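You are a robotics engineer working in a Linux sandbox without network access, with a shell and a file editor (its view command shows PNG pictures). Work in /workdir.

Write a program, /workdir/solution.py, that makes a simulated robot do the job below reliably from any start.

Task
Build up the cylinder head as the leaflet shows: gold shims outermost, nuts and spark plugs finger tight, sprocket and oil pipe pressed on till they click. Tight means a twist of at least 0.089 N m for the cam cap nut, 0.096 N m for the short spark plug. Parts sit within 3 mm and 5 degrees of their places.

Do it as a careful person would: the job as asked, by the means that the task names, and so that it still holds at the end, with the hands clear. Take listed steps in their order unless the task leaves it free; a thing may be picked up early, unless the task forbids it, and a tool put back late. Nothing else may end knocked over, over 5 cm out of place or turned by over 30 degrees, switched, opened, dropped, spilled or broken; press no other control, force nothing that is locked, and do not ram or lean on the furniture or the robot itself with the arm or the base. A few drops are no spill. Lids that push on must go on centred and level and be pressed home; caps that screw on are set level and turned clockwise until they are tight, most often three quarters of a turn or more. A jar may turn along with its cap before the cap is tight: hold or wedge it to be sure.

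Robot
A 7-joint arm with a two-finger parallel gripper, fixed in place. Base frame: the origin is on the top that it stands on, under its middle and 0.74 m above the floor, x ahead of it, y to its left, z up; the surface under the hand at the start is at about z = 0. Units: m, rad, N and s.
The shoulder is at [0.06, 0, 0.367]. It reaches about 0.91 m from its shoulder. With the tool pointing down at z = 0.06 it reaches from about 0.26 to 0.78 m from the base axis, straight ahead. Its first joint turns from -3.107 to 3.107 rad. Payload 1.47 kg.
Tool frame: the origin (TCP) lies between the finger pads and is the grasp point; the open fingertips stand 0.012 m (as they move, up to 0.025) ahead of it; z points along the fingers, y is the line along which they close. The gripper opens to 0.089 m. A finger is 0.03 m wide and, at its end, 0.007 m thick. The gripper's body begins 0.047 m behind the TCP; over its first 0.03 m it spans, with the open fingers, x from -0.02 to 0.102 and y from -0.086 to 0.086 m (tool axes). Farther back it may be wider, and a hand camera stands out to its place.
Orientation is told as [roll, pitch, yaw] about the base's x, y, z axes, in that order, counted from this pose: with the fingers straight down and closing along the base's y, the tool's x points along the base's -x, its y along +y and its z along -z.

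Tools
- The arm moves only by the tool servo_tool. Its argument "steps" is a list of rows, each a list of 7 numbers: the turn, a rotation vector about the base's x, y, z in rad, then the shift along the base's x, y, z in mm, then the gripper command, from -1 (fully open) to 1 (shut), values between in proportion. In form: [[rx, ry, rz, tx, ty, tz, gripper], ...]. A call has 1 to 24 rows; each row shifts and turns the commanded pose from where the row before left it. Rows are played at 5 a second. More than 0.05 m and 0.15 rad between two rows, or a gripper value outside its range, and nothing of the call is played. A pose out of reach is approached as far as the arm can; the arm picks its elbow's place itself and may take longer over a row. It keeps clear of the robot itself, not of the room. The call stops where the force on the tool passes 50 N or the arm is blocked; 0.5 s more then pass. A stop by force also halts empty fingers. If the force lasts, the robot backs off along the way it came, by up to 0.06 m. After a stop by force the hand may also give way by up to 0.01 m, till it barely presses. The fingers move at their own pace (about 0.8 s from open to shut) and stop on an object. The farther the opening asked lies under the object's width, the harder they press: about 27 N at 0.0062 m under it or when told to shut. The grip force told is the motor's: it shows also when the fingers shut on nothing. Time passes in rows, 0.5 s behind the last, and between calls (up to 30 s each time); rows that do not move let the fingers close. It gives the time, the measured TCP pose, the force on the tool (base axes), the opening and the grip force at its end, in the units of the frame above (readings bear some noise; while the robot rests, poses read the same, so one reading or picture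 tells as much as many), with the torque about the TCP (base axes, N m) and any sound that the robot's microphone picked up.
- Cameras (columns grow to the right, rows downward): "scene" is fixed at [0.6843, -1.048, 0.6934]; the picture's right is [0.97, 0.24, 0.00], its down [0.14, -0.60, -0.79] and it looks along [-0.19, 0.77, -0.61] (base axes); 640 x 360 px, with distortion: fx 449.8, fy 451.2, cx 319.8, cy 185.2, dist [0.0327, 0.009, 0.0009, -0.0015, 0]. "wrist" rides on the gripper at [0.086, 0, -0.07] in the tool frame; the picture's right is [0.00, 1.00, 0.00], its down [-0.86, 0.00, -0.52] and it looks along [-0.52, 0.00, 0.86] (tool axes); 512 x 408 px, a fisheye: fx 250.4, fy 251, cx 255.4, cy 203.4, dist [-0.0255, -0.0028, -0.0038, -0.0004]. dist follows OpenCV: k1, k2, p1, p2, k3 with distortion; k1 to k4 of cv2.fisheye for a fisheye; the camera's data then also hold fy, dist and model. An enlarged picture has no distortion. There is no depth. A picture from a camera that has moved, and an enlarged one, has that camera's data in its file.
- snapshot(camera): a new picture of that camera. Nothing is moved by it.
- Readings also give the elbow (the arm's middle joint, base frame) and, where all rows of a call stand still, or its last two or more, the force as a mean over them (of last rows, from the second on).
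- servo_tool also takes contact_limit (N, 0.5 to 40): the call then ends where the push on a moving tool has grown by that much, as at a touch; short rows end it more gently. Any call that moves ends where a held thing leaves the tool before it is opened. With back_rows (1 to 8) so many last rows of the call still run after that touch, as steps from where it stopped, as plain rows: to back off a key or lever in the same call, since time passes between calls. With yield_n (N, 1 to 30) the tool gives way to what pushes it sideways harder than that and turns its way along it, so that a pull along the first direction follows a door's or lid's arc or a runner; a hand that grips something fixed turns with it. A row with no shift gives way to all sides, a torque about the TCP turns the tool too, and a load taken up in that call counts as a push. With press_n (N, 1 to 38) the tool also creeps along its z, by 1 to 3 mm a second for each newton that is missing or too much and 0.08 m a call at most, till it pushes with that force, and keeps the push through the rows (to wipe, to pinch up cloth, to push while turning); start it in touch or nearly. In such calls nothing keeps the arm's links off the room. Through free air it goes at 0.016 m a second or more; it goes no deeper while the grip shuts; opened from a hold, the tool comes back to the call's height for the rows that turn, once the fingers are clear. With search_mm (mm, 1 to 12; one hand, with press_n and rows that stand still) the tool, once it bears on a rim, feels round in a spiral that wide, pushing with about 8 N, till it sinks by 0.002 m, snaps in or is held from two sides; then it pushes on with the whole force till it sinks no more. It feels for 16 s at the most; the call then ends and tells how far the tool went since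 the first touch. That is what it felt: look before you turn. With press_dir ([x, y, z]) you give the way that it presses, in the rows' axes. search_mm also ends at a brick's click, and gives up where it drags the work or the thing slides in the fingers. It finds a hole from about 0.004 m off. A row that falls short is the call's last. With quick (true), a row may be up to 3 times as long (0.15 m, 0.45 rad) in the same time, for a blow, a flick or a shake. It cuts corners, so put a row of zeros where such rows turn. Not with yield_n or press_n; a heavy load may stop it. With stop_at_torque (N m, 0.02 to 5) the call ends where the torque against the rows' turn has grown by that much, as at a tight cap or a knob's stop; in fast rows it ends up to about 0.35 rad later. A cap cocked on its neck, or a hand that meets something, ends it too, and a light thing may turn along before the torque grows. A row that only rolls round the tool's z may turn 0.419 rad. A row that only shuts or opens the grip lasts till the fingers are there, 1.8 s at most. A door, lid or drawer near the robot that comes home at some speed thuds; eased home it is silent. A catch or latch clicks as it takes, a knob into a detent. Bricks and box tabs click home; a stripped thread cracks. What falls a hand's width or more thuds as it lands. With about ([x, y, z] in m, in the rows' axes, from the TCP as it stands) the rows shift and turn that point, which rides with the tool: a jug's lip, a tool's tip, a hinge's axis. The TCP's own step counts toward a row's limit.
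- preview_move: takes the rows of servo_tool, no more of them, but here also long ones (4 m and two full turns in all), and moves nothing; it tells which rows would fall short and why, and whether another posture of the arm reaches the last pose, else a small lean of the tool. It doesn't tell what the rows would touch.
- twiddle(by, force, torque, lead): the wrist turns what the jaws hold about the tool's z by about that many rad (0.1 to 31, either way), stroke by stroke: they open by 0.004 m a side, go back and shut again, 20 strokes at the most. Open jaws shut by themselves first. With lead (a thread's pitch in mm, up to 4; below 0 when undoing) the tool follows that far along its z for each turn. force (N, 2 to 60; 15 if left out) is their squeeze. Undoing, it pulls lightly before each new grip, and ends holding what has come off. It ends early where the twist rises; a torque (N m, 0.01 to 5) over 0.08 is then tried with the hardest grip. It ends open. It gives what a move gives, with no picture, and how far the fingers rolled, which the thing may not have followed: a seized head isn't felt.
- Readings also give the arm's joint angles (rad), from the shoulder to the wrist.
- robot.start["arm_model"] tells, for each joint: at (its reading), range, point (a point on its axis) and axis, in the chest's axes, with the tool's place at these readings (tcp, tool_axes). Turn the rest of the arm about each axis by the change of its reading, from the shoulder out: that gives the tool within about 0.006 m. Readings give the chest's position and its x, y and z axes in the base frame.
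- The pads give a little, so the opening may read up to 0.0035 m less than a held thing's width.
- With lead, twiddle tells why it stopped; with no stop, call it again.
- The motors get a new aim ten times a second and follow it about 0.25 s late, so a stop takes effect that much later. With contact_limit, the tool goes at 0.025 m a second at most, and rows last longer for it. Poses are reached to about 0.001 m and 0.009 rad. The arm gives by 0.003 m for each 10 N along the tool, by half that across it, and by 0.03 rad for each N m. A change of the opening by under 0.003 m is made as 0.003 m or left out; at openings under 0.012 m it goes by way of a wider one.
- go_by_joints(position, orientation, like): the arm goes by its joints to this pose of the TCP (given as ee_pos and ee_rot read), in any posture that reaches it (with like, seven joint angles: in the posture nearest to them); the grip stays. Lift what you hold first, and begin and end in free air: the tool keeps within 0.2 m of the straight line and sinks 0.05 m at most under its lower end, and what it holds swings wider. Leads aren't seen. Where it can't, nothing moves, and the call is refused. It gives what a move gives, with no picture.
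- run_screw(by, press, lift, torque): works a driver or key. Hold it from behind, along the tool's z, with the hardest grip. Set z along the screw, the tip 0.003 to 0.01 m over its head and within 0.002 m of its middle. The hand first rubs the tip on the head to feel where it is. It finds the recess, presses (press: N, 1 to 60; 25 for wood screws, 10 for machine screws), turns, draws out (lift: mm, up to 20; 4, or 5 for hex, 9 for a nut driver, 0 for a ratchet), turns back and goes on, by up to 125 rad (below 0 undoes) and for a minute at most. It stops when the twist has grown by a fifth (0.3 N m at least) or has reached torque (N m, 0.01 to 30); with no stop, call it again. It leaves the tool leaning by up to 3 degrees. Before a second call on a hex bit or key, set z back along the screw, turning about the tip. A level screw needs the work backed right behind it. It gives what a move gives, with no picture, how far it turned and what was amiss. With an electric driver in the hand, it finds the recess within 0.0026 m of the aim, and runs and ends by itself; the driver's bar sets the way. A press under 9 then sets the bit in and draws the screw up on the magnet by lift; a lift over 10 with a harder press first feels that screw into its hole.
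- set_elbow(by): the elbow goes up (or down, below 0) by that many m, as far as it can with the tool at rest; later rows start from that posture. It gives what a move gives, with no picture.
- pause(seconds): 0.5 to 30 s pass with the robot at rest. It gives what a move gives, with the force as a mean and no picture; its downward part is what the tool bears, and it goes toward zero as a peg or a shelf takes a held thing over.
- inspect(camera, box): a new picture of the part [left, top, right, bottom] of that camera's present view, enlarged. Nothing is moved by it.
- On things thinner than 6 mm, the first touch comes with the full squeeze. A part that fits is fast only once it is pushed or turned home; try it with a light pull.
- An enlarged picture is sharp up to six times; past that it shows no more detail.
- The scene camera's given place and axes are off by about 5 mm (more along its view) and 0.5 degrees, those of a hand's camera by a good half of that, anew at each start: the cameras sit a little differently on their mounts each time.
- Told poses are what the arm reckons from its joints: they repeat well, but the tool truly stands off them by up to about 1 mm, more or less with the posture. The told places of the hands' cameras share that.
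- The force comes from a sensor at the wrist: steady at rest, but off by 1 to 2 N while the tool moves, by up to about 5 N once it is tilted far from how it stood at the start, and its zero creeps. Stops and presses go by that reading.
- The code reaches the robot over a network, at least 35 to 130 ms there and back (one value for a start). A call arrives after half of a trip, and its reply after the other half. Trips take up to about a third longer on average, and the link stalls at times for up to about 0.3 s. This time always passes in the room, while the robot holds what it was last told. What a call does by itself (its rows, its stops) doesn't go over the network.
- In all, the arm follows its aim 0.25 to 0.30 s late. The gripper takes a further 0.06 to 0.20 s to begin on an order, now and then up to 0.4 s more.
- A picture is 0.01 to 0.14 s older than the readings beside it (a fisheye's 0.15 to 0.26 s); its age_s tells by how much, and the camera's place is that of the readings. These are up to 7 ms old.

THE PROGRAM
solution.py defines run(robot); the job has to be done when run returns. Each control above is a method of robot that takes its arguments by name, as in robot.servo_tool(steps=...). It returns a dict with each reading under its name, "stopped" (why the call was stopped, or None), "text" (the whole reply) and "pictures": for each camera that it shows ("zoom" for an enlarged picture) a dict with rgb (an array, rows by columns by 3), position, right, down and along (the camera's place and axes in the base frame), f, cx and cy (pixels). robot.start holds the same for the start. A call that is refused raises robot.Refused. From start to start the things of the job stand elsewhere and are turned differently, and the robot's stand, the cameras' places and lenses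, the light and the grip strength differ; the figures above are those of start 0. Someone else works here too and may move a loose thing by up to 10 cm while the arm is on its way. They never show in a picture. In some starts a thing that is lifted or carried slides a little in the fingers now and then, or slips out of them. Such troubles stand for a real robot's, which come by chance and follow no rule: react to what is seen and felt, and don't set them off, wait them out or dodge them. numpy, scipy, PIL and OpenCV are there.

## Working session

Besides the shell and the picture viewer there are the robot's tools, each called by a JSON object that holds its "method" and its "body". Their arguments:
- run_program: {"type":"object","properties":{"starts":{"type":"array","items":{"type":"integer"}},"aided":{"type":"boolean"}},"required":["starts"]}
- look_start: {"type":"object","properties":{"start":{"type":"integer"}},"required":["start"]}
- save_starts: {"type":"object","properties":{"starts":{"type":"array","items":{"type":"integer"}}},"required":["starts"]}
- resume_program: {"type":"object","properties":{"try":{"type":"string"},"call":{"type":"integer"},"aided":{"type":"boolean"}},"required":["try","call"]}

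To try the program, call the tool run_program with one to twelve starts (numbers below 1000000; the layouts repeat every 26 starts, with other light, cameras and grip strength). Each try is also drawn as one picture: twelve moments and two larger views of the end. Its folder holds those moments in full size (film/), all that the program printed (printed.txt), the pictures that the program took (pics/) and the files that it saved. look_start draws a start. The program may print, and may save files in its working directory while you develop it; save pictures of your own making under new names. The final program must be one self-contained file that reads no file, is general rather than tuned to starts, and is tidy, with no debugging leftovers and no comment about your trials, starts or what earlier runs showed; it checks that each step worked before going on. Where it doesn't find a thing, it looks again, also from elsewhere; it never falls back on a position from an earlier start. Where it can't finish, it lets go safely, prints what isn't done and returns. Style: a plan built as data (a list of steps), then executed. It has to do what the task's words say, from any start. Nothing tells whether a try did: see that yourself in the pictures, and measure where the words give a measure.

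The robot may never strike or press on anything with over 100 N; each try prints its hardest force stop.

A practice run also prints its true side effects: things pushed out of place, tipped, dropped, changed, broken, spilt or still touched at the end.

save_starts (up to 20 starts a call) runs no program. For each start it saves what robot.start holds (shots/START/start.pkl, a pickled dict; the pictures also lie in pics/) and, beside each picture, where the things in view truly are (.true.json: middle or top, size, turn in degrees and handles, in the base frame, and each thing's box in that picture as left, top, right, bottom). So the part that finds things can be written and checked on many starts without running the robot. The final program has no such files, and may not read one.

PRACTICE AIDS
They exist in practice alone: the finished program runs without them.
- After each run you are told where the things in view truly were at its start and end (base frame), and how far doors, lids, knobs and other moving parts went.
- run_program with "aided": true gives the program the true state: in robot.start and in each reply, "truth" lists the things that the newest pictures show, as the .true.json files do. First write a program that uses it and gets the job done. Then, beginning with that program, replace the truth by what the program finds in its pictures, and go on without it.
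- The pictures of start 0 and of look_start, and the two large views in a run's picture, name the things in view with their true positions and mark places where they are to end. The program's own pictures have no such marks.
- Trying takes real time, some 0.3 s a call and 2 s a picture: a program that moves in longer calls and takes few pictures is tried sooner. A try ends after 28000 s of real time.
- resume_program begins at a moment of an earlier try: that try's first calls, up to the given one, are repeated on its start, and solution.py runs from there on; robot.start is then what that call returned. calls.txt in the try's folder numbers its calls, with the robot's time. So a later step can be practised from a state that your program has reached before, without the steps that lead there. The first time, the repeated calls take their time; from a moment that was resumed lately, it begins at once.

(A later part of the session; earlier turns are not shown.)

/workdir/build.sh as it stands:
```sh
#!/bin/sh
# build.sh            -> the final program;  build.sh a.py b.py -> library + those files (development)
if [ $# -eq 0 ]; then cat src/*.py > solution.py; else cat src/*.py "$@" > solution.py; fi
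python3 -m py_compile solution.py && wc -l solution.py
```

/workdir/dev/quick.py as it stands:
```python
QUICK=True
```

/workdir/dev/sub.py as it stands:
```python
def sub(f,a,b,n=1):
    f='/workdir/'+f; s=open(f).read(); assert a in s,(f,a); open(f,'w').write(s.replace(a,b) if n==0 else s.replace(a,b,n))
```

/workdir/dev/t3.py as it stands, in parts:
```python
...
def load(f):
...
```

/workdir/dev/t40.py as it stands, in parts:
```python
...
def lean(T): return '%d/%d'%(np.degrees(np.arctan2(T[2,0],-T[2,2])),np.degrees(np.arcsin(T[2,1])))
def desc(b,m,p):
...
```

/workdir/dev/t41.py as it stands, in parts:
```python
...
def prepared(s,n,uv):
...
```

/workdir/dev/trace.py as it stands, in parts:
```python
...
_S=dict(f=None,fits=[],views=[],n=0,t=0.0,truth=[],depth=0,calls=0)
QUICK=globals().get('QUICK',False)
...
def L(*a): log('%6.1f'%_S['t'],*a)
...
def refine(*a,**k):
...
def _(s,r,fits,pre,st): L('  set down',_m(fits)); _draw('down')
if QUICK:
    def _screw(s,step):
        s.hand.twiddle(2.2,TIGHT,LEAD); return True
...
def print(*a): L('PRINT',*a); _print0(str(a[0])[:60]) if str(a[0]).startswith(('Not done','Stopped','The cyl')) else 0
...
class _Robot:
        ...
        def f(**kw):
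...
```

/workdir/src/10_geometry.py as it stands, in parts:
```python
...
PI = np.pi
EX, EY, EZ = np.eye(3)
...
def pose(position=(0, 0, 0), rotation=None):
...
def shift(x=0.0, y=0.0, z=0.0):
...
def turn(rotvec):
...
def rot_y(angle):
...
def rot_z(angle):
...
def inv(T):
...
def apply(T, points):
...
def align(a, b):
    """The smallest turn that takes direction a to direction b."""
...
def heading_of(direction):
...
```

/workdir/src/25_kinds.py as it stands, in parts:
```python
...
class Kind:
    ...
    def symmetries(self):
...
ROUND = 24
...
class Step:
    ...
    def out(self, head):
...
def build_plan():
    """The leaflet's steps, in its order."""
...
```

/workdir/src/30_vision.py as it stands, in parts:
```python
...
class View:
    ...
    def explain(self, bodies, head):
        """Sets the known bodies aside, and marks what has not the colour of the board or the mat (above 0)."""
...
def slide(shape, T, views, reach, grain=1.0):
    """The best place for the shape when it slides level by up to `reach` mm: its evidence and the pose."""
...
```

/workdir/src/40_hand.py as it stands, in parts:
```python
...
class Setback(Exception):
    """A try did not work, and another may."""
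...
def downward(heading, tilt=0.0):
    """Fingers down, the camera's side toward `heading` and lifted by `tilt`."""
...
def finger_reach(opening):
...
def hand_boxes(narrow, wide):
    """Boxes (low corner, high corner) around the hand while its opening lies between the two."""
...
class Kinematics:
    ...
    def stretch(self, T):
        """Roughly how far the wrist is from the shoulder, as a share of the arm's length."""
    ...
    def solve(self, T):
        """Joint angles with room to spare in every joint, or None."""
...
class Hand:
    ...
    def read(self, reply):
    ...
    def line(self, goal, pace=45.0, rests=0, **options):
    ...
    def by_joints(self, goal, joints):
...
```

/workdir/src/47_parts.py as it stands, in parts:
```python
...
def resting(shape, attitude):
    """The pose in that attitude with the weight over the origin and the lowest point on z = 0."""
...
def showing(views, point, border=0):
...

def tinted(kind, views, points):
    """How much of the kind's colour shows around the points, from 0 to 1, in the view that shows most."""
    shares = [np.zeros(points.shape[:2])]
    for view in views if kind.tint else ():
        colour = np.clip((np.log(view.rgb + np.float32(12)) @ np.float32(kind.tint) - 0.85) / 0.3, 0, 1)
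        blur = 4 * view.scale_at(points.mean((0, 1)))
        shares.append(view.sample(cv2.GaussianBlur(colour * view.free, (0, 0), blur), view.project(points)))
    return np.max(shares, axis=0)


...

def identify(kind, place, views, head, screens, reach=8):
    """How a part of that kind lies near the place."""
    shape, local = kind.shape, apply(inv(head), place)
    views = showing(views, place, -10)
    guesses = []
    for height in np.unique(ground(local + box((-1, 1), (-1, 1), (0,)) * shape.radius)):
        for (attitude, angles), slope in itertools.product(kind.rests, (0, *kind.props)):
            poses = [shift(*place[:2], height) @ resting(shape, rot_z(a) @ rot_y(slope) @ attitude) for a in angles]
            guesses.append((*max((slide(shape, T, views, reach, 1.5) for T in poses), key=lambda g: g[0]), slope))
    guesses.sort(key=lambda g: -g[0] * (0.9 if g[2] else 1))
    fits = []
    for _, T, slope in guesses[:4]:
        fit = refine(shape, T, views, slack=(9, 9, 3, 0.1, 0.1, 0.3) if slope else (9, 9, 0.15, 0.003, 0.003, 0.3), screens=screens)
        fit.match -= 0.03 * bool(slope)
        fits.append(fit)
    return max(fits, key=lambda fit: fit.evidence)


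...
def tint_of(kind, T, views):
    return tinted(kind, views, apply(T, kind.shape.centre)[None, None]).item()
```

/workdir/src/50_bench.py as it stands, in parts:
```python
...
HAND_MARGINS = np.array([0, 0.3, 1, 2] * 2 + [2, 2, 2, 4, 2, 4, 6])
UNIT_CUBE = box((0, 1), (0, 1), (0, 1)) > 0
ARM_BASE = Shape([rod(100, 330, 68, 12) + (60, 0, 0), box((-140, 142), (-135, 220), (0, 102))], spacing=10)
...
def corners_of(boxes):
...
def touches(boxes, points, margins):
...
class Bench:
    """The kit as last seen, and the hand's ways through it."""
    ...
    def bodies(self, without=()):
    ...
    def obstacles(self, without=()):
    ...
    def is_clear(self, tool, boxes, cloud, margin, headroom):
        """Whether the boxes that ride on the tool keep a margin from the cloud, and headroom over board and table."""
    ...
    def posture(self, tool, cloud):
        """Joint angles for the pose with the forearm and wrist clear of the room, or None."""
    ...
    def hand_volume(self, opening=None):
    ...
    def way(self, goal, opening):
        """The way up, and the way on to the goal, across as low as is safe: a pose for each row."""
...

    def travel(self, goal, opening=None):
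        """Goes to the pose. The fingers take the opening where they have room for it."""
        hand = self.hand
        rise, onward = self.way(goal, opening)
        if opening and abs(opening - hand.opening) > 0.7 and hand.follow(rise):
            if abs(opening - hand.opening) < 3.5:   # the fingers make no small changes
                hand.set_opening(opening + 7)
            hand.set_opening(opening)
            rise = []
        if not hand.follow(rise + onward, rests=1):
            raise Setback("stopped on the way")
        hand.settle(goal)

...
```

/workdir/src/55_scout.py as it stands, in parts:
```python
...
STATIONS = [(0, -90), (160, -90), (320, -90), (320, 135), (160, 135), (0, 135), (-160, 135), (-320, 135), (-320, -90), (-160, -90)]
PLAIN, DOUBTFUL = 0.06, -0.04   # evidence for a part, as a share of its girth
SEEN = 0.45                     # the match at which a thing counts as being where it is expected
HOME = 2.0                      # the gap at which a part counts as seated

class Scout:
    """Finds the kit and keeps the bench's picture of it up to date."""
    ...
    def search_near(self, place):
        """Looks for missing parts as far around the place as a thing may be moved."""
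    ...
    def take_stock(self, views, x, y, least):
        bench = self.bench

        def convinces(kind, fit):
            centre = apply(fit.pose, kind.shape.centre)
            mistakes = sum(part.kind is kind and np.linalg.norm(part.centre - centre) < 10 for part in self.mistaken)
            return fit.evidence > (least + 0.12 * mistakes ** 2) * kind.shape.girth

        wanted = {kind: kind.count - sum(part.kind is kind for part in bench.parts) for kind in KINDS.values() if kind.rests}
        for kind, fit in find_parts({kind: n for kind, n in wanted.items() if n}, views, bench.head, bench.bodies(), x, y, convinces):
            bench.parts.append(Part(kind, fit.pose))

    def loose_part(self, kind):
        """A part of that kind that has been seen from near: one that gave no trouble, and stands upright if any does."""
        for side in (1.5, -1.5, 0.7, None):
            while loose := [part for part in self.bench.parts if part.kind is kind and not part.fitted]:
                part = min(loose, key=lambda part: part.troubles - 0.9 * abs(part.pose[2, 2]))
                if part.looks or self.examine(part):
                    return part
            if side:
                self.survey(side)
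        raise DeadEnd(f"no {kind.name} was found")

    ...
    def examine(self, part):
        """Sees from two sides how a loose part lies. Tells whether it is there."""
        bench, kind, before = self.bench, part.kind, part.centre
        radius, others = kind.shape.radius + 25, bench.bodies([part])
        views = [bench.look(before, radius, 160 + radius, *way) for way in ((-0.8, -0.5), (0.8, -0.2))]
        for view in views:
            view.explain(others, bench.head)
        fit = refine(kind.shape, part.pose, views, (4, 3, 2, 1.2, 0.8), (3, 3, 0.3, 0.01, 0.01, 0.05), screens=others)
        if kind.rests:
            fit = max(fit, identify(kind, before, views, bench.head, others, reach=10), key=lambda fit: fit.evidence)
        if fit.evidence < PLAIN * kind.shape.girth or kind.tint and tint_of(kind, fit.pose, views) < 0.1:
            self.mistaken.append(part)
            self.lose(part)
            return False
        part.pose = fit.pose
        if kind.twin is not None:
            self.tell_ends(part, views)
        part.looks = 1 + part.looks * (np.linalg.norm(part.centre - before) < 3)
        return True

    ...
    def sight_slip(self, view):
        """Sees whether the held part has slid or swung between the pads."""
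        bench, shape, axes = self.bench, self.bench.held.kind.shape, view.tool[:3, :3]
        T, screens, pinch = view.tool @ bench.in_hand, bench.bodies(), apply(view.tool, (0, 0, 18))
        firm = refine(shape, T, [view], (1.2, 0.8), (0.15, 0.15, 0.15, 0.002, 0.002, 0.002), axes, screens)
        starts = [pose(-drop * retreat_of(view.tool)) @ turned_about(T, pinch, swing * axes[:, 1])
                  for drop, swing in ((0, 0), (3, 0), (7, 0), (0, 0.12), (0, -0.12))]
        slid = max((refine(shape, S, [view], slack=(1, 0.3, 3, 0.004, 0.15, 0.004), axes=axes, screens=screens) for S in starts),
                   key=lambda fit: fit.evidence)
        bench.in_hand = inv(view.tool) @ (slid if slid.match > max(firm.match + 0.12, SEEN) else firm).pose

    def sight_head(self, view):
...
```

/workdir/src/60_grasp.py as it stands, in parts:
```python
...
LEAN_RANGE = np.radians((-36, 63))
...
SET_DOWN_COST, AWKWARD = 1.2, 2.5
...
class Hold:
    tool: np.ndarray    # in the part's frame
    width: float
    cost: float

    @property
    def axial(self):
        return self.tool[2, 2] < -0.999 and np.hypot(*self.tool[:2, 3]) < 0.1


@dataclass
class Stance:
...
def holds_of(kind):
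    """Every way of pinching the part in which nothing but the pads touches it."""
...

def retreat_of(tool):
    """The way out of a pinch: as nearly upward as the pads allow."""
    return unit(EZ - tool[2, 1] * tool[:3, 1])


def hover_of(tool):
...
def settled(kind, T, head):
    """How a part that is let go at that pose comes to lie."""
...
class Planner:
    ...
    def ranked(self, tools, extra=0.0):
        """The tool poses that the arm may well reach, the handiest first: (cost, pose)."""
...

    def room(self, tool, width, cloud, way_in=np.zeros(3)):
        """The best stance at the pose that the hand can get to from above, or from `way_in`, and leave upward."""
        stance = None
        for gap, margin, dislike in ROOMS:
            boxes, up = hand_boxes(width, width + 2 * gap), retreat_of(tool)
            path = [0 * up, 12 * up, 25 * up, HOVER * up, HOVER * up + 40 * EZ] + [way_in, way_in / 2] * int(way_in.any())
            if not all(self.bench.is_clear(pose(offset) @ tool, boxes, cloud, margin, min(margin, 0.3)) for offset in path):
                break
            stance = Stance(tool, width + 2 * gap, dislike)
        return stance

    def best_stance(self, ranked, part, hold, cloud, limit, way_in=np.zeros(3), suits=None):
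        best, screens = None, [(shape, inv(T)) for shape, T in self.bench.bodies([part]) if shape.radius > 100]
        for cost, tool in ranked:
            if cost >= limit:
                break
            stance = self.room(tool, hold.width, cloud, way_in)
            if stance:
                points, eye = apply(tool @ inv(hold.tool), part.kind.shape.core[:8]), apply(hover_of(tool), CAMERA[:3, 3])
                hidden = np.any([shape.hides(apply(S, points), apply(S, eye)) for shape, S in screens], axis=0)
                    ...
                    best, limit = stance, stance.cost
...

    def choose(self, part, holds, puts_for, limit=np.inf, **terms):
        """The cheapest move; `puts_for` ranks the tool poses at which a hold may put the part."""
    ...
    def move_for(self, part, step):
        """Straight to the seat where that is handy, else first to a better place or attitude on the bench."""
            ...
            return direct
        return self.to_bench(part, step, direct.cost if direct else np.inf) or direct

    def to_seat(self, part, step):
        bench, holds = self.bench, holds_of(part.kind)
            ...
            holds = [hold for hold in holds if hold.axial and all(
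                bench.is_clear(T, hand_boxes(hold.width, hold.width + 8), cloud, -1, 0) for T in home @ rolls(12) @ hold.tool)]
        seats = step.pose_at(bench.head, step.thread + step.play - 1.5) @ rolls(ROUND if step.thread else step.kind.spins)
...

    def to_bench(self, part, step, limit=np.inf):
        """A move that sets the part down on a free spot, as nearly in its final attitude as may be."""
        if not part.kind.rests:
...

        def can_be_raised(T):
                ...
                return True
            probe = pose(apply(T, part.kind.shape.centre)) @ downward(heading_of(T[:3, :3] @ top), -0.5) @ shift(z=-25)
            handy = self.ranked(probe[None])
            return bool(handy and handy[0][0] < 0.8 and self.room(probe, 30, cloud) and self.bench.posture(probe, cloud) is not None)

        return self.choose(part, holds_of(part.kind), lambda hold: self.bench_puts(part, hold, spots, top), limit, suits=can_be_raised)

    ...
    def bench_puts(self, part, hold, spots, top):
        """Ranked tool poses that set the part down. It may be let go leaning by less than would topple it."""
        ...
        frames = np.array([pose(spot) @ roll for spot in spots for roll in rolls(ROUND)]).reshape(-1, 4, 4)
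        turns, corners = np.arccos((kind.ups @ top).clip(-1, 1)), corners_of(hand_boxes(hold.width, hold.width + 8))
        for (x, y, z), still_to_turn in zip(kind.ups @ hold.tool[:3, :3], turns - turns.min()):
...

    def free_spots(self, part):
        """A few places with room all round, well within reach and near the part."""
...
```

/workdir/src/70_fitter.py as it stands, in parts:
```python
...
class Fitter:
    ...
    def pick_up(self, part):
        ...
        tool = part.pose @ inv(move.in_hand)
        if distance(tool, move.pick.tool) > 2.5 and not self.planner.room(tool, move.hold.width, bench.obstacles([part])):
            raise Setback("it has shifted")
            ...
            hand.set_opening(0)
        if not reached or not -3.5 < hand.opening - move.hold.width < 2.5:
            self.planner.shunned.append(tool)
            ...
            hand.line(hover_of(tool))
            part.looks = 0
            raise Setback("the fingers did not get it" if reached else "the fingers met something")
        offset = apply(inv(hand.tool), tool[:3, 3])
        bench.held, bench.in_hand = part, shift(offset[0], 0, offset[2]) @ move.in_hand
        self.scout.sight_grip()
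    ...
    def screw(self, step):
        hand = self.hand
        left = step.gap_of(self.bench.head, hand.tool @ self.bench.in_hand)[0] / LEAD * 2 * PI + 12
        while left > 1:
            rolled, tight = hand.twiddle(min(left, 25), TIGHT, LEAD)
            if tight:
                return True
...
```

View /workdir/v/a.png

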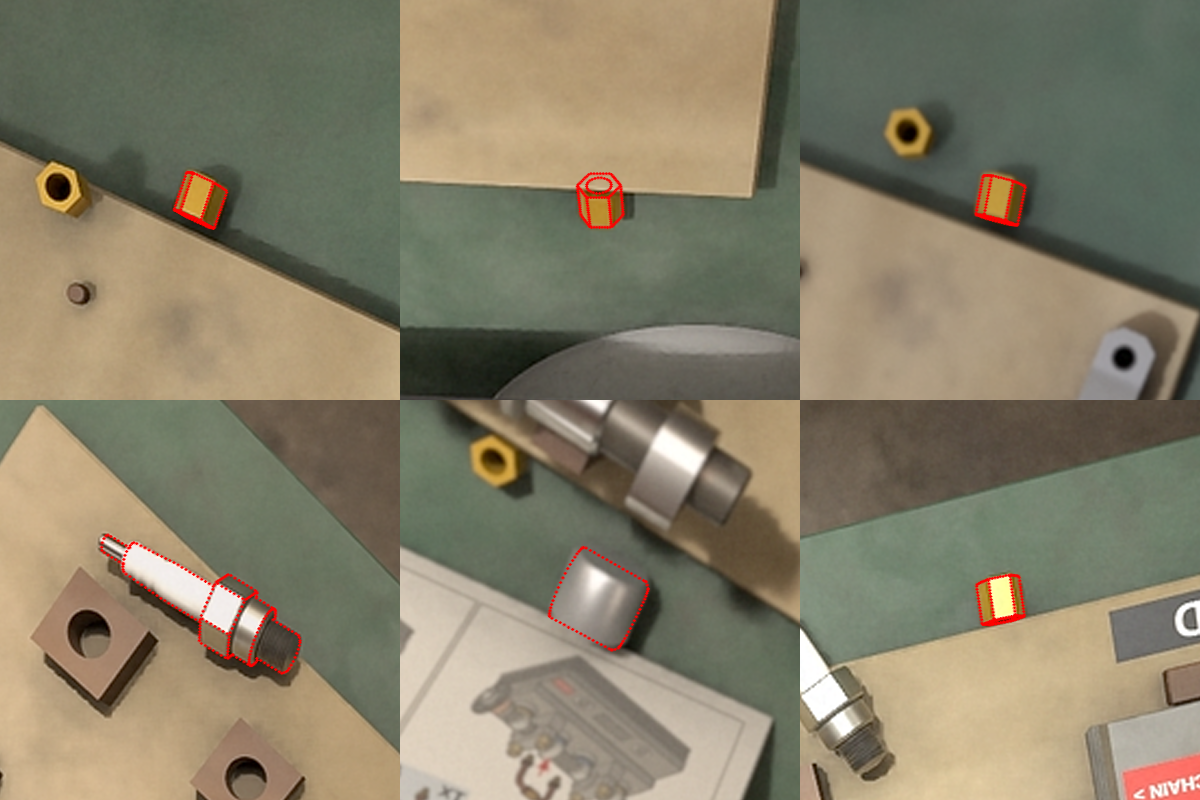

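```bash
cd /workdir/dev; cat > t43.py <<'E'
from t41 import *
CASES=[(1,'nut',(-351,58)),(6,'nut',(-286,182)),(7,'nut',(-351,92)),(4,'plug',(260,-115)),(11,'tappet',(-70,203)),(6,'cap',(-386,133))]
rng=np.random.default_rng(0)
for s,n,uv in CASES:
    b,p=prepared(s,n,uv); Hi=inv(b.head); pl=Planner(b); cloud=b.obstacles([p]); C=Counter(); res=[]; t=time.time(); kind=p.kind
    for k in range(5000):
        point,closing,width,dislike=kind.pinches[rng.integers(len(kind.pinches))]
        roll=rng.uniform(-1,1)*PI/ROUND*(kind.spins==ROUND); swing=rng.uniform(0,2*PI); aside=rng.uniform(-13.5,13.5); bite=rng.uniform(1.5,7)
        tool=rot_z(roll)@pose(point)@turn(align(EY,closing) if closing[1]>-1 else PI*EZ)@rot_y(swing)@shift(-aside,0,bite-finger_reach(width))
        for c,T in pl.ranked(p.pose@kind.symmetries@tool):
            C['ranked']+=1; boxes=hand_boxes(width,width+5)
            if not b.is_clear(T,boxes,cloud[:1],.3,.3): continue
            C['ground']+=1
            if touches(hand_boxes(width+1.5,width+1.5),apply(inv(tool),kind.shape.skin),0*HAND_MARGINS): break
            st=pl.room(T,width,cloud)
            if not st: continue
            C['room']+=1
            if b.arm.solve(T) is None: continue
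            C['ik']+=1
            if b.posture(T,cloud) is not None and b.posture(hover_of(T),cloud) is not None:
                C['posture']+=1; res.append((c+st.cost+dislike+.003*aside**2,st.cost,point[2],width,aside,bite,lean(T),b.arm.stretch(T)))
    print(s,n,dict(C),'%.0fs'%(time.time()-t))
    for r in sorted(res)[:5]: print('    c%.1f room%.1f s%d w%d aside%.1f bite%.1f %s st%.3f'%r)
E
python3 t43.py
```

```text
1 nut {'ranked': 3980, 'ground': 205, 'room': 160, 'ik': 160, 'posture': 160} 7s
    c0.8 room0.0 s10 w15 aside-6.8 bite2.7 15/0 st0.910
    c0.9 room0.0 s10 w15 aside-8.9 bite1.6 16/0 st0.908
    c0.9 room0.0 s10 w15 aside-6.3 bite3.1 8/0 st0.950
    c1.0 room0.0 s10 w15 aside-9.5 bite1.9 18/0 st0.901
    c1.0 room0.0 s10 w15 aside-3.9 bite3.9 3/0 st0.972
6 nut {'ranked': 2218, 'ground': 48, 'room': 9, 'ik': 6, 'posture': 6} 1s
    c1.6 room0.2 s10 w15 aside11.7 bite2.7 -26/0 st0.278
    c1.6 room0.2 s10 w15 aside11.8 bite3.3 -26/0 st0.276
    c4.3 room3.0 s10 w15 aside10.0 bite4.0 -28/0 st0.295
    c4.4 room3.0 s10 w15 aside10.4 bite2.7 -30/0 st0.306
    c4.4 room3.0 s10 w15 aside11.4 bite2.1 -29/0 st0.298
7 nut {'ranked': 3601, 'ground': 185, 'room': 120, 'ik': 120, 'posture': 120} 5s
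    c1.0 room0.2 s10 w15 aside-5.8 bite2.1 13/0 st0.923
    c1.0 room0.2 s10 w15 aside-6.5 bite2.9 15/0 st0.913
    c1.1 room0.2 s10 w15 aside-6.5 bite2.8 12/0 st0.931
    c1.1 room0.2 s10 w15 aside-6.9 bite3.5 20/0 st0.888
    c1.1 room0.2 s10 w15 aside-7.6 bite2.9 17/0 st0.905
4 plug {'ranked': 1558, 'ground': 2} 1s
11 tappet {'ranked': 20031, 'ground': 10623, 'room': 67, 'ik': 67, 'posture': 67} 25s
    c3.8 room3.0 s12 w24 aside1.3 bite2.7 14/0 st0.475
    c3.8 room3.0 s12 w24 aside-0.6 bite2.5 15/0 st0.477
    c3.8 room3.0 s12 w24 aside-0.5 bite2.2 15/0 st0.477
    c3.8 room3.0 s12 w24 aside-1.3 bite2.5 15/0 st0.474
    c3.8 room3.0 s12 w24 aside-1.1 bite2.7 15/0 st0.476
6 cap {'ranked': 594, 'ground': 227, 'room': 199, 'ik': 121, 'posture': 96} 8s
    c0.3 room0.0 s11 w18 aside0.6 bite3.4 -14/0 st0.283
    c0.3 room0.0 s11 w18 aside3.0 bite1.7 -12/0 st0.266
    c0.3 room0.0 s11 w18 aside-0.6 bite2.6 -17/0 st0.305
    c0.4 room0.0 s11 w18 aside4.6 bite2.6 -13/0 st0.271
    c0.4 room0.0 s11 w18 aside-6.7 bite1.6 -11/0 st0.273
```

```bash
cd /workdir; grep -l "joint" runs/*/printed.txt runs/*/log.txt 2>/dev/null | head; ls runs; python3 - <<'E'
import pickle
s=pickle.load(open('shots/0/start.pkl','rb')); print(s['arm_model']['range'])
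E
grep -n "said" runs/020_start0/log.txt | grep -v TOUCH | cut -c1-330 | head -20;  grep -n "said" runs/020_start13/log.txt | grep -v TOUCH | cut -c1-330 | head
```

```text
runs/004_start1/printed.txt
runs/005_start1/printed.txt
runs/006_start1/log.txt
runs/012_start1/log.txt
runs/020_start0/log.txt
003_start1
004_start1
005_start1
006_start1
007_start1
008_start1
009_start1
010_start1
011_start1
012_start1
013_start0
013_start15
013_start24
013_start3
013_start6
013_start8
014_start1
014_start10
014_start11
014_start12
014_start4
014_start5
014_start7
014_start9
015_start1
016_start1
017_start13
017_start18
017_start20
017_start34
018_start4
019_start0
019_start13
019_start3
019_start8
020_start0
020_start13
[[-3.05433, 3.05433], [-2.02458, 2.05949], [-3.05433, 3.05433], [-0.05236, 3.15905], [-3.05433, 3.05433], [-1.65806, 3.10669], [-3.05433, 3.05433]]
97: 392.5    said ['out of reach, approached as far as the arm can: row 19 (row 19: joint 1 at its end (1 is at the shoulder); short by 0.042 m and 0.017 rad)'] at (-217.1,126.0,123.9) F (-0.1,0.2,0.1) w74.0
102: 413.8    said ["out of reach, approached as far as the arm can: row 7 (row 7: the arm would meet the robot's body; short by 0.009 m and 0.087 rad)"] at (413.3,121.7,225.5) F (-0.1,-0.0,0.0) w74.0
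106: 417.2    said ["out of reach, approached as far as the arm can: row 3 (row 3: the arm would meet the robot's body; short by 0.031 m and 0.035 rad)"] at (318.3,123.4,206.4) F (0.2,0.2,0.0) w74.0
109: 420.2    said ["out of reach, approached as far as the arm can: row 1 (row 1: the arm would meet the robot's body; short by 0.042 m and 0.035 rad)"] at (318.5,123.4,206.5) F (0.2,0.1,0.1) w74.0
112: 423.2    said ["out of reach, approached as far as the arm can: row 1 (row 1: the arm would meet the robot's body; short by 0.042 m and 0.035 rad)"] at (318.5,123.4,206.5) F (0.2,0.2,0.1) w74.0
115: 426.1    said ["out of reach, approached as far as the arm can: row 1 (row 1: the arm would meet the robot's body; short by 0.042 m and 0.035 rad)"] at (318.5,123.4,206.5) F (0.1,0.3,0.0) w74.0
118: 429.1    said ["out of reach, approached as far as the arm can: row 1 (row 1: the arm would meet the robot's body; short by 0.042 m and 0.035 rad)"] at (318.5,123.4,206.5) F (0.1,0.1,0.2) w74.0
121: 432.3    said ["out of reach, approached as far as the arm can: row 1 (row 1: the arm would meet the robot's body; short by 0.042 m and 0.035 rad)"] at (318.5,123.4,206.5) F (0.2,0.2,0.2) w74.0
124: 435.3    said ["out of reach, approached as far as the arm can: row 1 (row 1: the arm would meet the robot's body; short by 0.042 m and 0.035 rad)"] at (318.5,123.4,206.5) F (0.2,0.3,0.3) w74.0
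127: 438.3    said ["out of reach, approached as far as the arm can: row 1 (row 1: the arm would meet the robot's body; short by 0.042 m and 0.035 rad)"] at (318.5,123.4,206.5) F (0.2,0.2,0.1) w74.0
91: 515.3    said ['the forearm leant on something, up to 5 N'] at (-151.9,-24.4,282.2) F (-0.5,-0.6,0.5) w32.1
94: 518.5    said ['the forearm leant on something, up to 6 N'] at (-151.6,-24.4,281.9) F (-0.6,-0.5,0.5) w32.1
```

```bash
cd /workdir/dev; cat > /tmp/p.py <<'E'
from sub import sub
# identify: several headings
sub('src/47_parts.py','''            poses = [shift(*place[:2], height) @ resting(shape, rot_z(a) @ rot_y(slope) @ attitude) for a in angles]
            guesses.append((*max((slide(shape, T, views, reach, 1.5) for T in poses), key=lambda g: g[0]), slope))
    guesses.sort(key=lambda g: -g[0] * (0.9 if g[2] else 1))
    fits = []
    for _, T, slope in guesses[:4]:
''','''            poses = [shift(*place[:2], height) @ resting(shape, rot_z(a) @ rot_y(slope) @ attitude) for a in angles]
            slid = [slide(shape, T, views, reach, 1.5) for T in poses]
            scores = np.array([score for score, _ in slid])
            guesses += [(*slid[k], slope) for k in np.flatnonzero(scores >= np.maximum(np.roll(scores, 1), np.roll(scores, -1)))]
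    guesses.sort(key=lambda g: -g[0] * (0.9 if g[2] else 1))
    fits = []
    for _, T, slope in guesses[:tries]:
''')
sub('src/47_parts.py','def identify(kind, place, views, head, screens, reach=8):','def identify(kind, place, views, head, screens, reach=8, tries=4):')
sub('src/55_scout.py','others, reach=10)','others, reach=10, tries=9)')
# unmasked tint
sub('src/47_parts.py','def tinted(kind, views, points):','def tinted(kind, views, points, anywhere=False):')
sub('src/47_parts.py','colour * view.free,','colour * (view.free | anywhere),')
sub('src/47_parts.py','kind.shape.centre)[None, None]).item()','kind.shape.centre)[None, None], anywhere=True).item()')
# verification of known parts
sub('src/55_scout.py','''        wanted = {kind: kind.count''','''        self.forget_missing(views)
        wanted = {kind: kind.count''')
sub('src/55_scout.py','''    def loose_part(self, kind):''','''    def forget_missing(self, views):
        """Drops the loose parts that the pictures show not to be where they were."""
        bench = self.bench
        loose = [part for part in bench.parts if part.kind.rests and not part.fitted and part is not bench.held]
        for view in views:
            view.explain(bench.bodies(loose), bench.head)
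        for part in loose:
            shape, near = part.kind.shape, showing(views, part.centre, 25)
            fit = refine(shape, part.pose, near, slack=(2, 2, 0.3, 0.01, 0.01, 0.05), screens=bench.bodies([part]))
            if fit.evidence < ABSENT * shape.girth:
                bench.parts.remove(part)

    def loose_part(self, kind):''')
sub('src/55_scout.py','PLAIN, DOUBTFUL = 0.06, -0.04   # evidence for a part, as a share of its girth\nSEEN = 0.45                     # the match at which a thing counts as being where it is expected\nHOME = 2.0                      # the gap at which a part counts as seated',
 'PLAIN, DOUBTFUL, ABSENT = 0.06, -0.04, -0.3     # evidence for a part, as a share of its girth\nSEEN = 0.45     # the match at which a thing counts as being where it is expected\nHOME = 2.5      # the gap at which a part counts as seated')
# slips
sub('src/55_scout.py','''        bench.in_hand = inv(view.tool) @ (slid if slid.match > max(firm.match + 0.12, SEEN) else firm).pose
''','''        moved = np.linalg.norm(apply(slid.pose, shape.corners) - apply(T, shape.corners), axis=1).max()
        bench.in_hand = inv(view.tool) @ (slid if moved > 1.8 and slid.match > max(firm.match + 0.12, SEEN) else firm).pose
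''')
# odd holds
sub('src/60_grasp.py','''    width: float
    cost: float

    @property
    def axial''','''    width: float
    cost: float = 0.0
    skew: float = 0.0   # how much wider than that the part is until the pads have turned it square

    def boxes(self, gap):
        return hand_boxes(self.width, self.width + self.skew + 2 * gap)

    @property
    def axial''')
sub('src/60_grasp.py','''def retreat_of(tool):''','''def odd_holds_of(part):
    """Shallow and skewed pinches, for a part that lies where the plain ones can't get it."""
    kind, holds, rng = part.kind, [], np.random.default_rng(part.troubles)
    skin = apply(part.pose, kind.shape.skin)
    while len(holds) < 1200:
        point, closing, width, dislike = kind.pinches[rng.integers(len(kind.pinches))]
        frame = part.pose @ rng.choice(kind.symmetries) @ pose(point)
        closing = frame[:3, :3] @ closing
        skew, lean, aside, bite = rng.uniform((-0.6, LEAN_RANGE[0], -13, 2.5), (0.6, 0.8, 13, 6))
        skew *= rng.integers(2)
        heading = heading_of(closing) + rng.choice((-PI / 2, PI / 2)) + skew
        tool = pose(frame[:3, 3]) @ downward(heading, lean) @ shift(-aside, 0, bite - finger_reach(width))
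        x, y, z = apply(inv(tool), skin).T
        span = 2 * np.abs(y[(np.abs(x) < 16) & (z < finger_reach(width) + 1)]).max(initial=width / 2)
        if abs(closing[2]) < 0.4 and span < 80:
            cost = dislike + 0.003 * aside ** 2 + 0.2 * (6 - bite) + 2 * abs(skew)
            holds.append(Hold(inv(part.pose) @ tool, width, cost, span - width))
    return holds


def retreat_of(tool):''')
sub('src/60_grasp.py','''    def room(self, tool, width, cloud, way_in=np.zeros(3)):''','''    def room(self, tool, hold, cloud, way_in=np.zeros(3)):''')
sub('src/60_grasp.py','''hand_boxes(width, width + 2 * gap), retreat_of(tool)''','''hold.boxes(gap), retreat_of(tool)''')
sub('src/60_grasp.py','''Stance(tool, width + 2 * gap, dislike)''','''Stance(tool, hold.width + hold.skew + 2 * gap, dislike)''')
sub('src/60_grasp.py','''self.room(tool, hold.width, cloud, way_in)''','''self.room(tool, hold, cloud, way_in)''')
sub('src/60_grasp.py','''self.room(probe, 30, cloud)''','''self.room(probe, Hold(probe, 30), cloud)''')
sub('src/60_grasp.py','''hand_boxes(hold.width, hold.width + 8), cloud, -1, 0)''','''hold.boxes(4), cloud, -1, 0)''')
sub('src/60_grasp.py','''corners_of(hand_boxes(hold.width, hold.width + 8))''','''corners_of(hold.boxes(4))''')
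sub('src/60_grasp.py','''        return self.to_bench(part, step, direct.cost if direct else np.inf) or direct
''','''        move = self.to_bench(part, step, holds_of(part.kind), direct) or direct
        if move is None or move.pick.cost > AWKWARD:
            move = self.to_bench(part, step, odd_holds_of(part), move) or move
        return move
''')
sub('src/60_grasp.py','''    def to_bench(self, part, step, limit=np.inf):
        """A move that sets the part down on a free spot, as nearly in its final attitude as may be."""''','''    def to_bench(self, part, step, holds, rival):
        """A move, cheaper than the rival, that sets the part down on a free spot, as nearly in its final attitude as may be."""''')
sub('src/60_grasp.py','''        return self.choose(part, holds_of(part.kind), lambda hold: self.bench_puts(part, hold, spots, top), limit, suits=can_be_raised)''',
'''        limit = rival.cost if rival else np.inf
        return self.choose(part, holds, lambda hold: self.bench_puts(part, hold, spots, top), limit, suits=can_be_raised)''')
sub('src/70_fitter.py','self.planner.room(tool, move.hold.width, ','self.planner.room(tool, move.hold, ')
sub('src/70_fitter.py','< hand.opening - move.hold.width < 2.5:','< hand.opening - move.hold.width < move.hold.skew + 2.5:')
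sub('src/70_fitter.py','''            part.looks = 0
            raise Setback("the fingers did not get it" if reached else "the fingers met something")''','''            part.looks = 0
            if not reached:
                self.scout.search_near(part.centre)
            raise Setback("the fingers did not get it" if reached else "the fingers met something")''')
# posture
sub('src/50_bench.py','''        hand = self.hand
        rise, onward = self.way(goal, opening)
''','''        hand = self.hand
        if abs(hand.joints[2]) > ELBOW_CREEP:
            self.straighten()
        rise, onward = self.way(goal, opening)
''')
sub('src/50_bench.py','''    def travel(self, goal, opening=None):''','''    def straighten(self):
        """Brings the elbow back on top, where the hand has room to sway."""
        hand, cloud, boxes = self.hand, self.obstacles(), self.hand_volume()
        for lift in range(0, 300, 20):
            T = shift(z=lift) @ hand.aim
            joints = self.posture(T, cloud)
            if joints is not None and self.is_clear(T, boxes, cloud, 18, 70):
                hand.line(T)
                hand.by_joints(T, joints)
                return

    def travel(self, goal, opening=None):''')
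sub('src/50_bench.py','''UNIT_CUBE =''','''ELBOW_CREEP = 0.6   # how far the third joint may wander, rad
UNIT_CUBE =''')
E
python3 /tmp/p.py; cat > t44.py <<'E'
from t41 import *
CASES=[(1,'nut',(-351,58)),(6,'nut',(-286,182)),(7,'nut',(-351,92)),(4,'plug',(260,-115)),(11,'tappet',(-70,203)),(6,'cap',(-386,133)),(12,'plug',(276,-115))]
for s,n,uv in CASES:
    b,p=prepared(s,n,uv); pl=Planner(b); step=[t for t in build_plan() if t.kind is p.kind][0]; out=[]; t=time.time()
    for k in range(4):
        m=pl.move_for(p,step)
        if m is None: out.append('NONE'); break
        out.append(('' if m.to_seat else 'down ')+desc(b,m,p)+' pick%.1f skew%.0f %.0fs'%(m.pick.cost,m.hold.skew,time.time()-t)); t=time.time()
        if m.to_seat: break
        p.pose=settled(p.kind,m.put.tool@inv(m.hold.tool),b.head); p.troubles+=1; out[-1]+=' z%.0f'%p.pose[2,2]
    print(s,n,' | '.join(out),flush=True)
E
python3 t44.py
```

```text
1 nut NONE
6 nut NONE
7 nut NONE
4 plug NONETraceback (most recent call last):
  File "/tmp/p.py", line 1, in <module>
    from sub import sub
ModuleNotFoundError: No module named 'sub'
Traceback (most recent call last):
  File "/workdir/dev/t44.py", line 8, in <module>
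    out.append(('' if m.to_seat else 'down ')+desc(b,m,p)+' pick%.1f skew%.0f %.0fs'%(m.pick.cost,m.hold.skew,time.time()-t)); t=time.time()
                                                                                                  ^^^^^^^^^^^
AttributeError: 'Hold' object has no attribute 'skew'
```

```bash
cd /workdir/dev; PYTHONPATH=. python3 /tmp/p.py && python3 t44.py
```

```text
1 nut NONE
6 nut NONE
Still running in the background as job /tmp/bash_jobs.1000/63c5bdad2065 (pid 5078).
```

```bash
kill -- -$(cat /tmp/bash_jobs.1000/63c5bdad2065/pid); cd /workdir/dev; cat > t45.py <<'E'
from t41 import *
b,p=prepared(1,'nut',(-351,58)); pl=Planner(b); step=[t for t in build_plan() if t.kind is p.kind][0]
t=time.time(); H=odd_holds_of(p); print(len(H),time.time()-t); cloud=b.obstacles([p]); spots=pl.free_spots(p); print(apply(inv(b.head),np.array(spots)))
n=0
for h in H[:400]:
    picks=pl.ranked(p.pose@p.kind.symmetries@h.tool)
    st=pl.best_stance(picks,p,h,cloud,np.inf)
    if st:
        t=time.time(); puts=pl.bench_puts(p,h,spots,EZ); t1=time.time(); put=pl.best_stance(puts,p,h,cloud,np.inf)
        print('%.1f %.1f'%(h.cost,st.cost),lean(st.tool),len(puts),put and '%.1f'%put.cost,'%.3f %.3f'%(t1-t,time.time()-t1)); n+=1
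        if n>12: break
E
timeout 200 python3 t45.py
```

```text
1200 0.7413523197174072
[[-285.  125.   15.]
 [-225.  110.   15.]
 [-165.  140.   15.]
 [-165. -100.   15.]
 [-375.  200.    0.]]
2.4 0.4 5/0 60 7.5 0.003 0.040
1.6 0.6 -9/0 60 7.5 0.004 0.040
1.1 1.2 7/0 0 None 0.003 0.000
1.2 3.8 0/0 60 7.5 0.004 0.039
1.0 0.2 7/0 0 None 0.003 0.000
0.8 3.3 4/0 0 None 0.003 0.000
1.7 1.2 -8/0 0 None 0.003 0.000
1.7 0.1 22/0 180 7.6 0.004 0.043
1.5 4.1 -10/0 60 7.6 0.003 0.040
1.4 0.3 31/0 180 7.7 0.003 0.042
1.7 0.5 -10/0 120 7.5 0.004 0.042
1.7 0.5 -23/0 180 7.7 0.004 0.042
1.6 3.2 27/0 180 7.7 0.004 0.042
```

```bash
cd /workdir/dev; python3 - <<'E'
from sub import sub
sub('src/60_grasp.py',"probe = pose(apply(T, part.kind.shape.centre)) @","probe = pose(apply(T, part.kind.shape.centre) + 3 * EZ) @")
E
timeout 560 python3 t44.py
```

```text
1 nut down c8.7 w15 20/0>20/0 pick0.1 skew0 2s z0 | down c3.6 w15 49/0>-12/0 pick0.6 skew0 1s z1 | c0.1 w13 0/0>0/0 pick0.0 skew0 0s
6 nut down c12.2 w15 -29/0>-20/0 pick3.4 skew0 3s z0 | down c4.0 w15 0/0>61/0 pick0.3 skew0 2s z1 | c0.1 w13 0/0>0/0 pick0.0 skew0 0s
7 nut down c9.0 w15 19/0>20/0 pick0.4 skew0 2s z0 | down c3.9 w15 0/0>61/0 pick0.0 skew0 2s z1 | c0.1 w13 0/0>0/0 pick0.0 skew0 0s
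4 plug down c7.4 w74 48/-2>18/0 pick4.1 skew0 5s z-0 | c2.3 w10 -30/0>59/0 pick0.8 skew0 1s
11 tappet down c9.1 w24 6/0>6/0 pick0.3 skew0 25s z-0 | down c2.5 w27 -19/0>50/0 pick0.3 skew0 3s z1 | c0.1 w27 0/0>0/0 pick0.0 skew0 0s
6 cap down c14.3 w18 -9/0>0/0 pick0.1 skew0 2s z-1 | down c9.1 w64 -10/0>59/0 pick0.1 skew0 2s z0 | down c2.8 w64 -9/0>60/0 pick0.1 skew0 2s z1 | c0.1 w64 0/0>0/0 pick0.1 skew0 0s
12 plug down c3.3 w74 31/0>1/0 pick0.6 skew0 12s z-0 | c2.0 w10 -30/0>59/0 pick0.5 skew0 0s
```

```bash
cd /workdir/dev; python3 - <<'E'
from sub import sub
import re
s=open('/workdir/src/60_grasp.py').read()
a=s.index('def odd_holds_of'); b=s.index('def retreat_of')
open('/workdir/src/60_grasp.py','w').write(s[:a]+s[b:])
sub('src/60_grasp.py','odd_holds_of(part)','self.odd_holds(part)')
sub('src/60_grasp.py','''    def to_seat(self, part, step):''','''    def odd_holds(self, part):
        """Shallow and skewed pinches, for a part that lies where the plain ones can't get it."""
        kind, holds, rng = part.kind, [], np.random.default_rng(part.troubles)
        skin, cloud = apply(part.pose, kind.shape.skin), self.bench.obstacles([part])
        while len(holds) < 150 and rng.random() > 1e-5:
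            point, closing, width, dislike = kind.pinches[rng.integers(len(kind.pinches))]
            frame = part.pose @ rng.choice(kind.symmetries) @ pose(point)
            closing = frame[:3, :3] @ closing
            skew, lean, aside, bite = rng.uniform((-0.7, LEAN_RANGE[0], -13, 2.5), (0.7, 0.9, 13, 6))
            heading = heading_of(closing) + rng.choice((-PI / 2, PI / 2)) + skew * abs(skew) / 0.7
            tool = pose(frame[:3, 3]) @ downward(heading, lean) @ shift(-aside, 0, bite - finger_reach(width))
            if abs(closing[2]) < 0.4 and self.ranked(tool[None]):
                x, y, z = apply(inv(tool), skin).T
                span = 2 * np.abs(y[(np.abs(x) < 16) & (z < finger_reach(width) + 1)]).max(initial=width / 2)
                hold = Hold(inv(part.pose) @ tool, width, dislike + 0.003 * aside ** 2 + 0.2 * (6 - bite) + 2 * skew ** 2, span - width)
                if span < 80 and self.room(tool, hold, cloud):
                    holds.append(hold)
        return holds

    def to_seat(self, part, step):''')
sub('src/60_grasp.py','''        while len(holds) < 150 and rng.random() > 1e-5:
''','''        for _ in range(20000):
''')
sub('src/60_grasp.py','''                    holds.append(hold)
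        return holds
''','''                    holds.append(hold)
            if len(holds) == 200:
                break
        return holds
''')
E
timeout 560 python3 t44.py
```

```text
1 nut down c8.7 w15 20/0>20/0 pick0.1 skew0 3s z0 | down c3.6 w15 49/0>-12/0 pick0.6 skew0 1s z1 | c0.1 w13 0/0>0/0 pick0.0 skew0 0s
6 nut down c10.6 w15 -26/0>-16/0 pick1.3 skew0 3s z0 | down c3.7 w15 0/0>61/0 pick0.0 skew0 2s z1 | c0.1 w13 0/0>0/0 pick0.0 skew0 0s
7 nut down c9.0 w15 19/0>20/0 pick0.4 skew0 2s z0 | down c3.9 w15 0/0>61/0 pick0.0 skew0 2s z1 | c0.1 w13 0/0>0/0 pick0.0 skew0 0s
4 plug down c5.3 w13 27/0>17/0 pick1.6 skew29 4s z-0 | c2.0 w10 -30/0>59/0 pick0.4 skew0 0s
11 tappet down c9.0 w24 7/0>7/0 pick0.3 skew0 34s z0 | down c2.5 w27 -19/0>50/0 pick0.3 skew0 3s z1 | c0.1 w27 0/0>0/0 pick0.0 skew0 1s
6 cap down c14.3 w18 -9/0>0/0 pick0.1 skew0 2s z-1 | down c9.1 w64 -10/0>59/0 pick0.1 skew0 2s z0 | down c2.8 w64 -9/0>60/0 pick0.1 skew0 2s z1 | c0.1 w64 0/0>0/0 pick0.1 skew0 0s
12 plug down c3.2 w74 27/0>-2/0 pick0.6 skew0 15s z0 | c1.8 w12 -30/0>59/0 pick0.8 skew0 0s
```

```bash
cd /workdir/dev; python3 - <<'E'
from sub import sub
sub('dev/trace.py','''if QUICK:
''','''_st0=Bench.straighten
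def _st(s):
    q=s.hand.joints; t=_S['t']; _st0(s); L('  straighten',' '.join('%.2f'%x for x in q),'>',' '.join('%.2f'%x for x in s.hand.joints),'%.1fs'%(_S['t']-t))
Bench.straighten=_st
_fm0=Scout.forget_missing
def _fm(s,views):
    i=len(_S['fits']); n=len(s.bench.parts); _fm0(s,views)
    L('  verify',' '.join('%.2f'%(f.evidence/sh.girth) for sh,f in _S['fits'][i:] if f.length),'dropped',n-len(s.bench.parts))
Scout.forget_missing=_fm
if QUICK:
''')
E
cd ..; ./build.sh dev/devlog.py dev/quick.py dev/trace.py
```

```text
1998 solution.py
```

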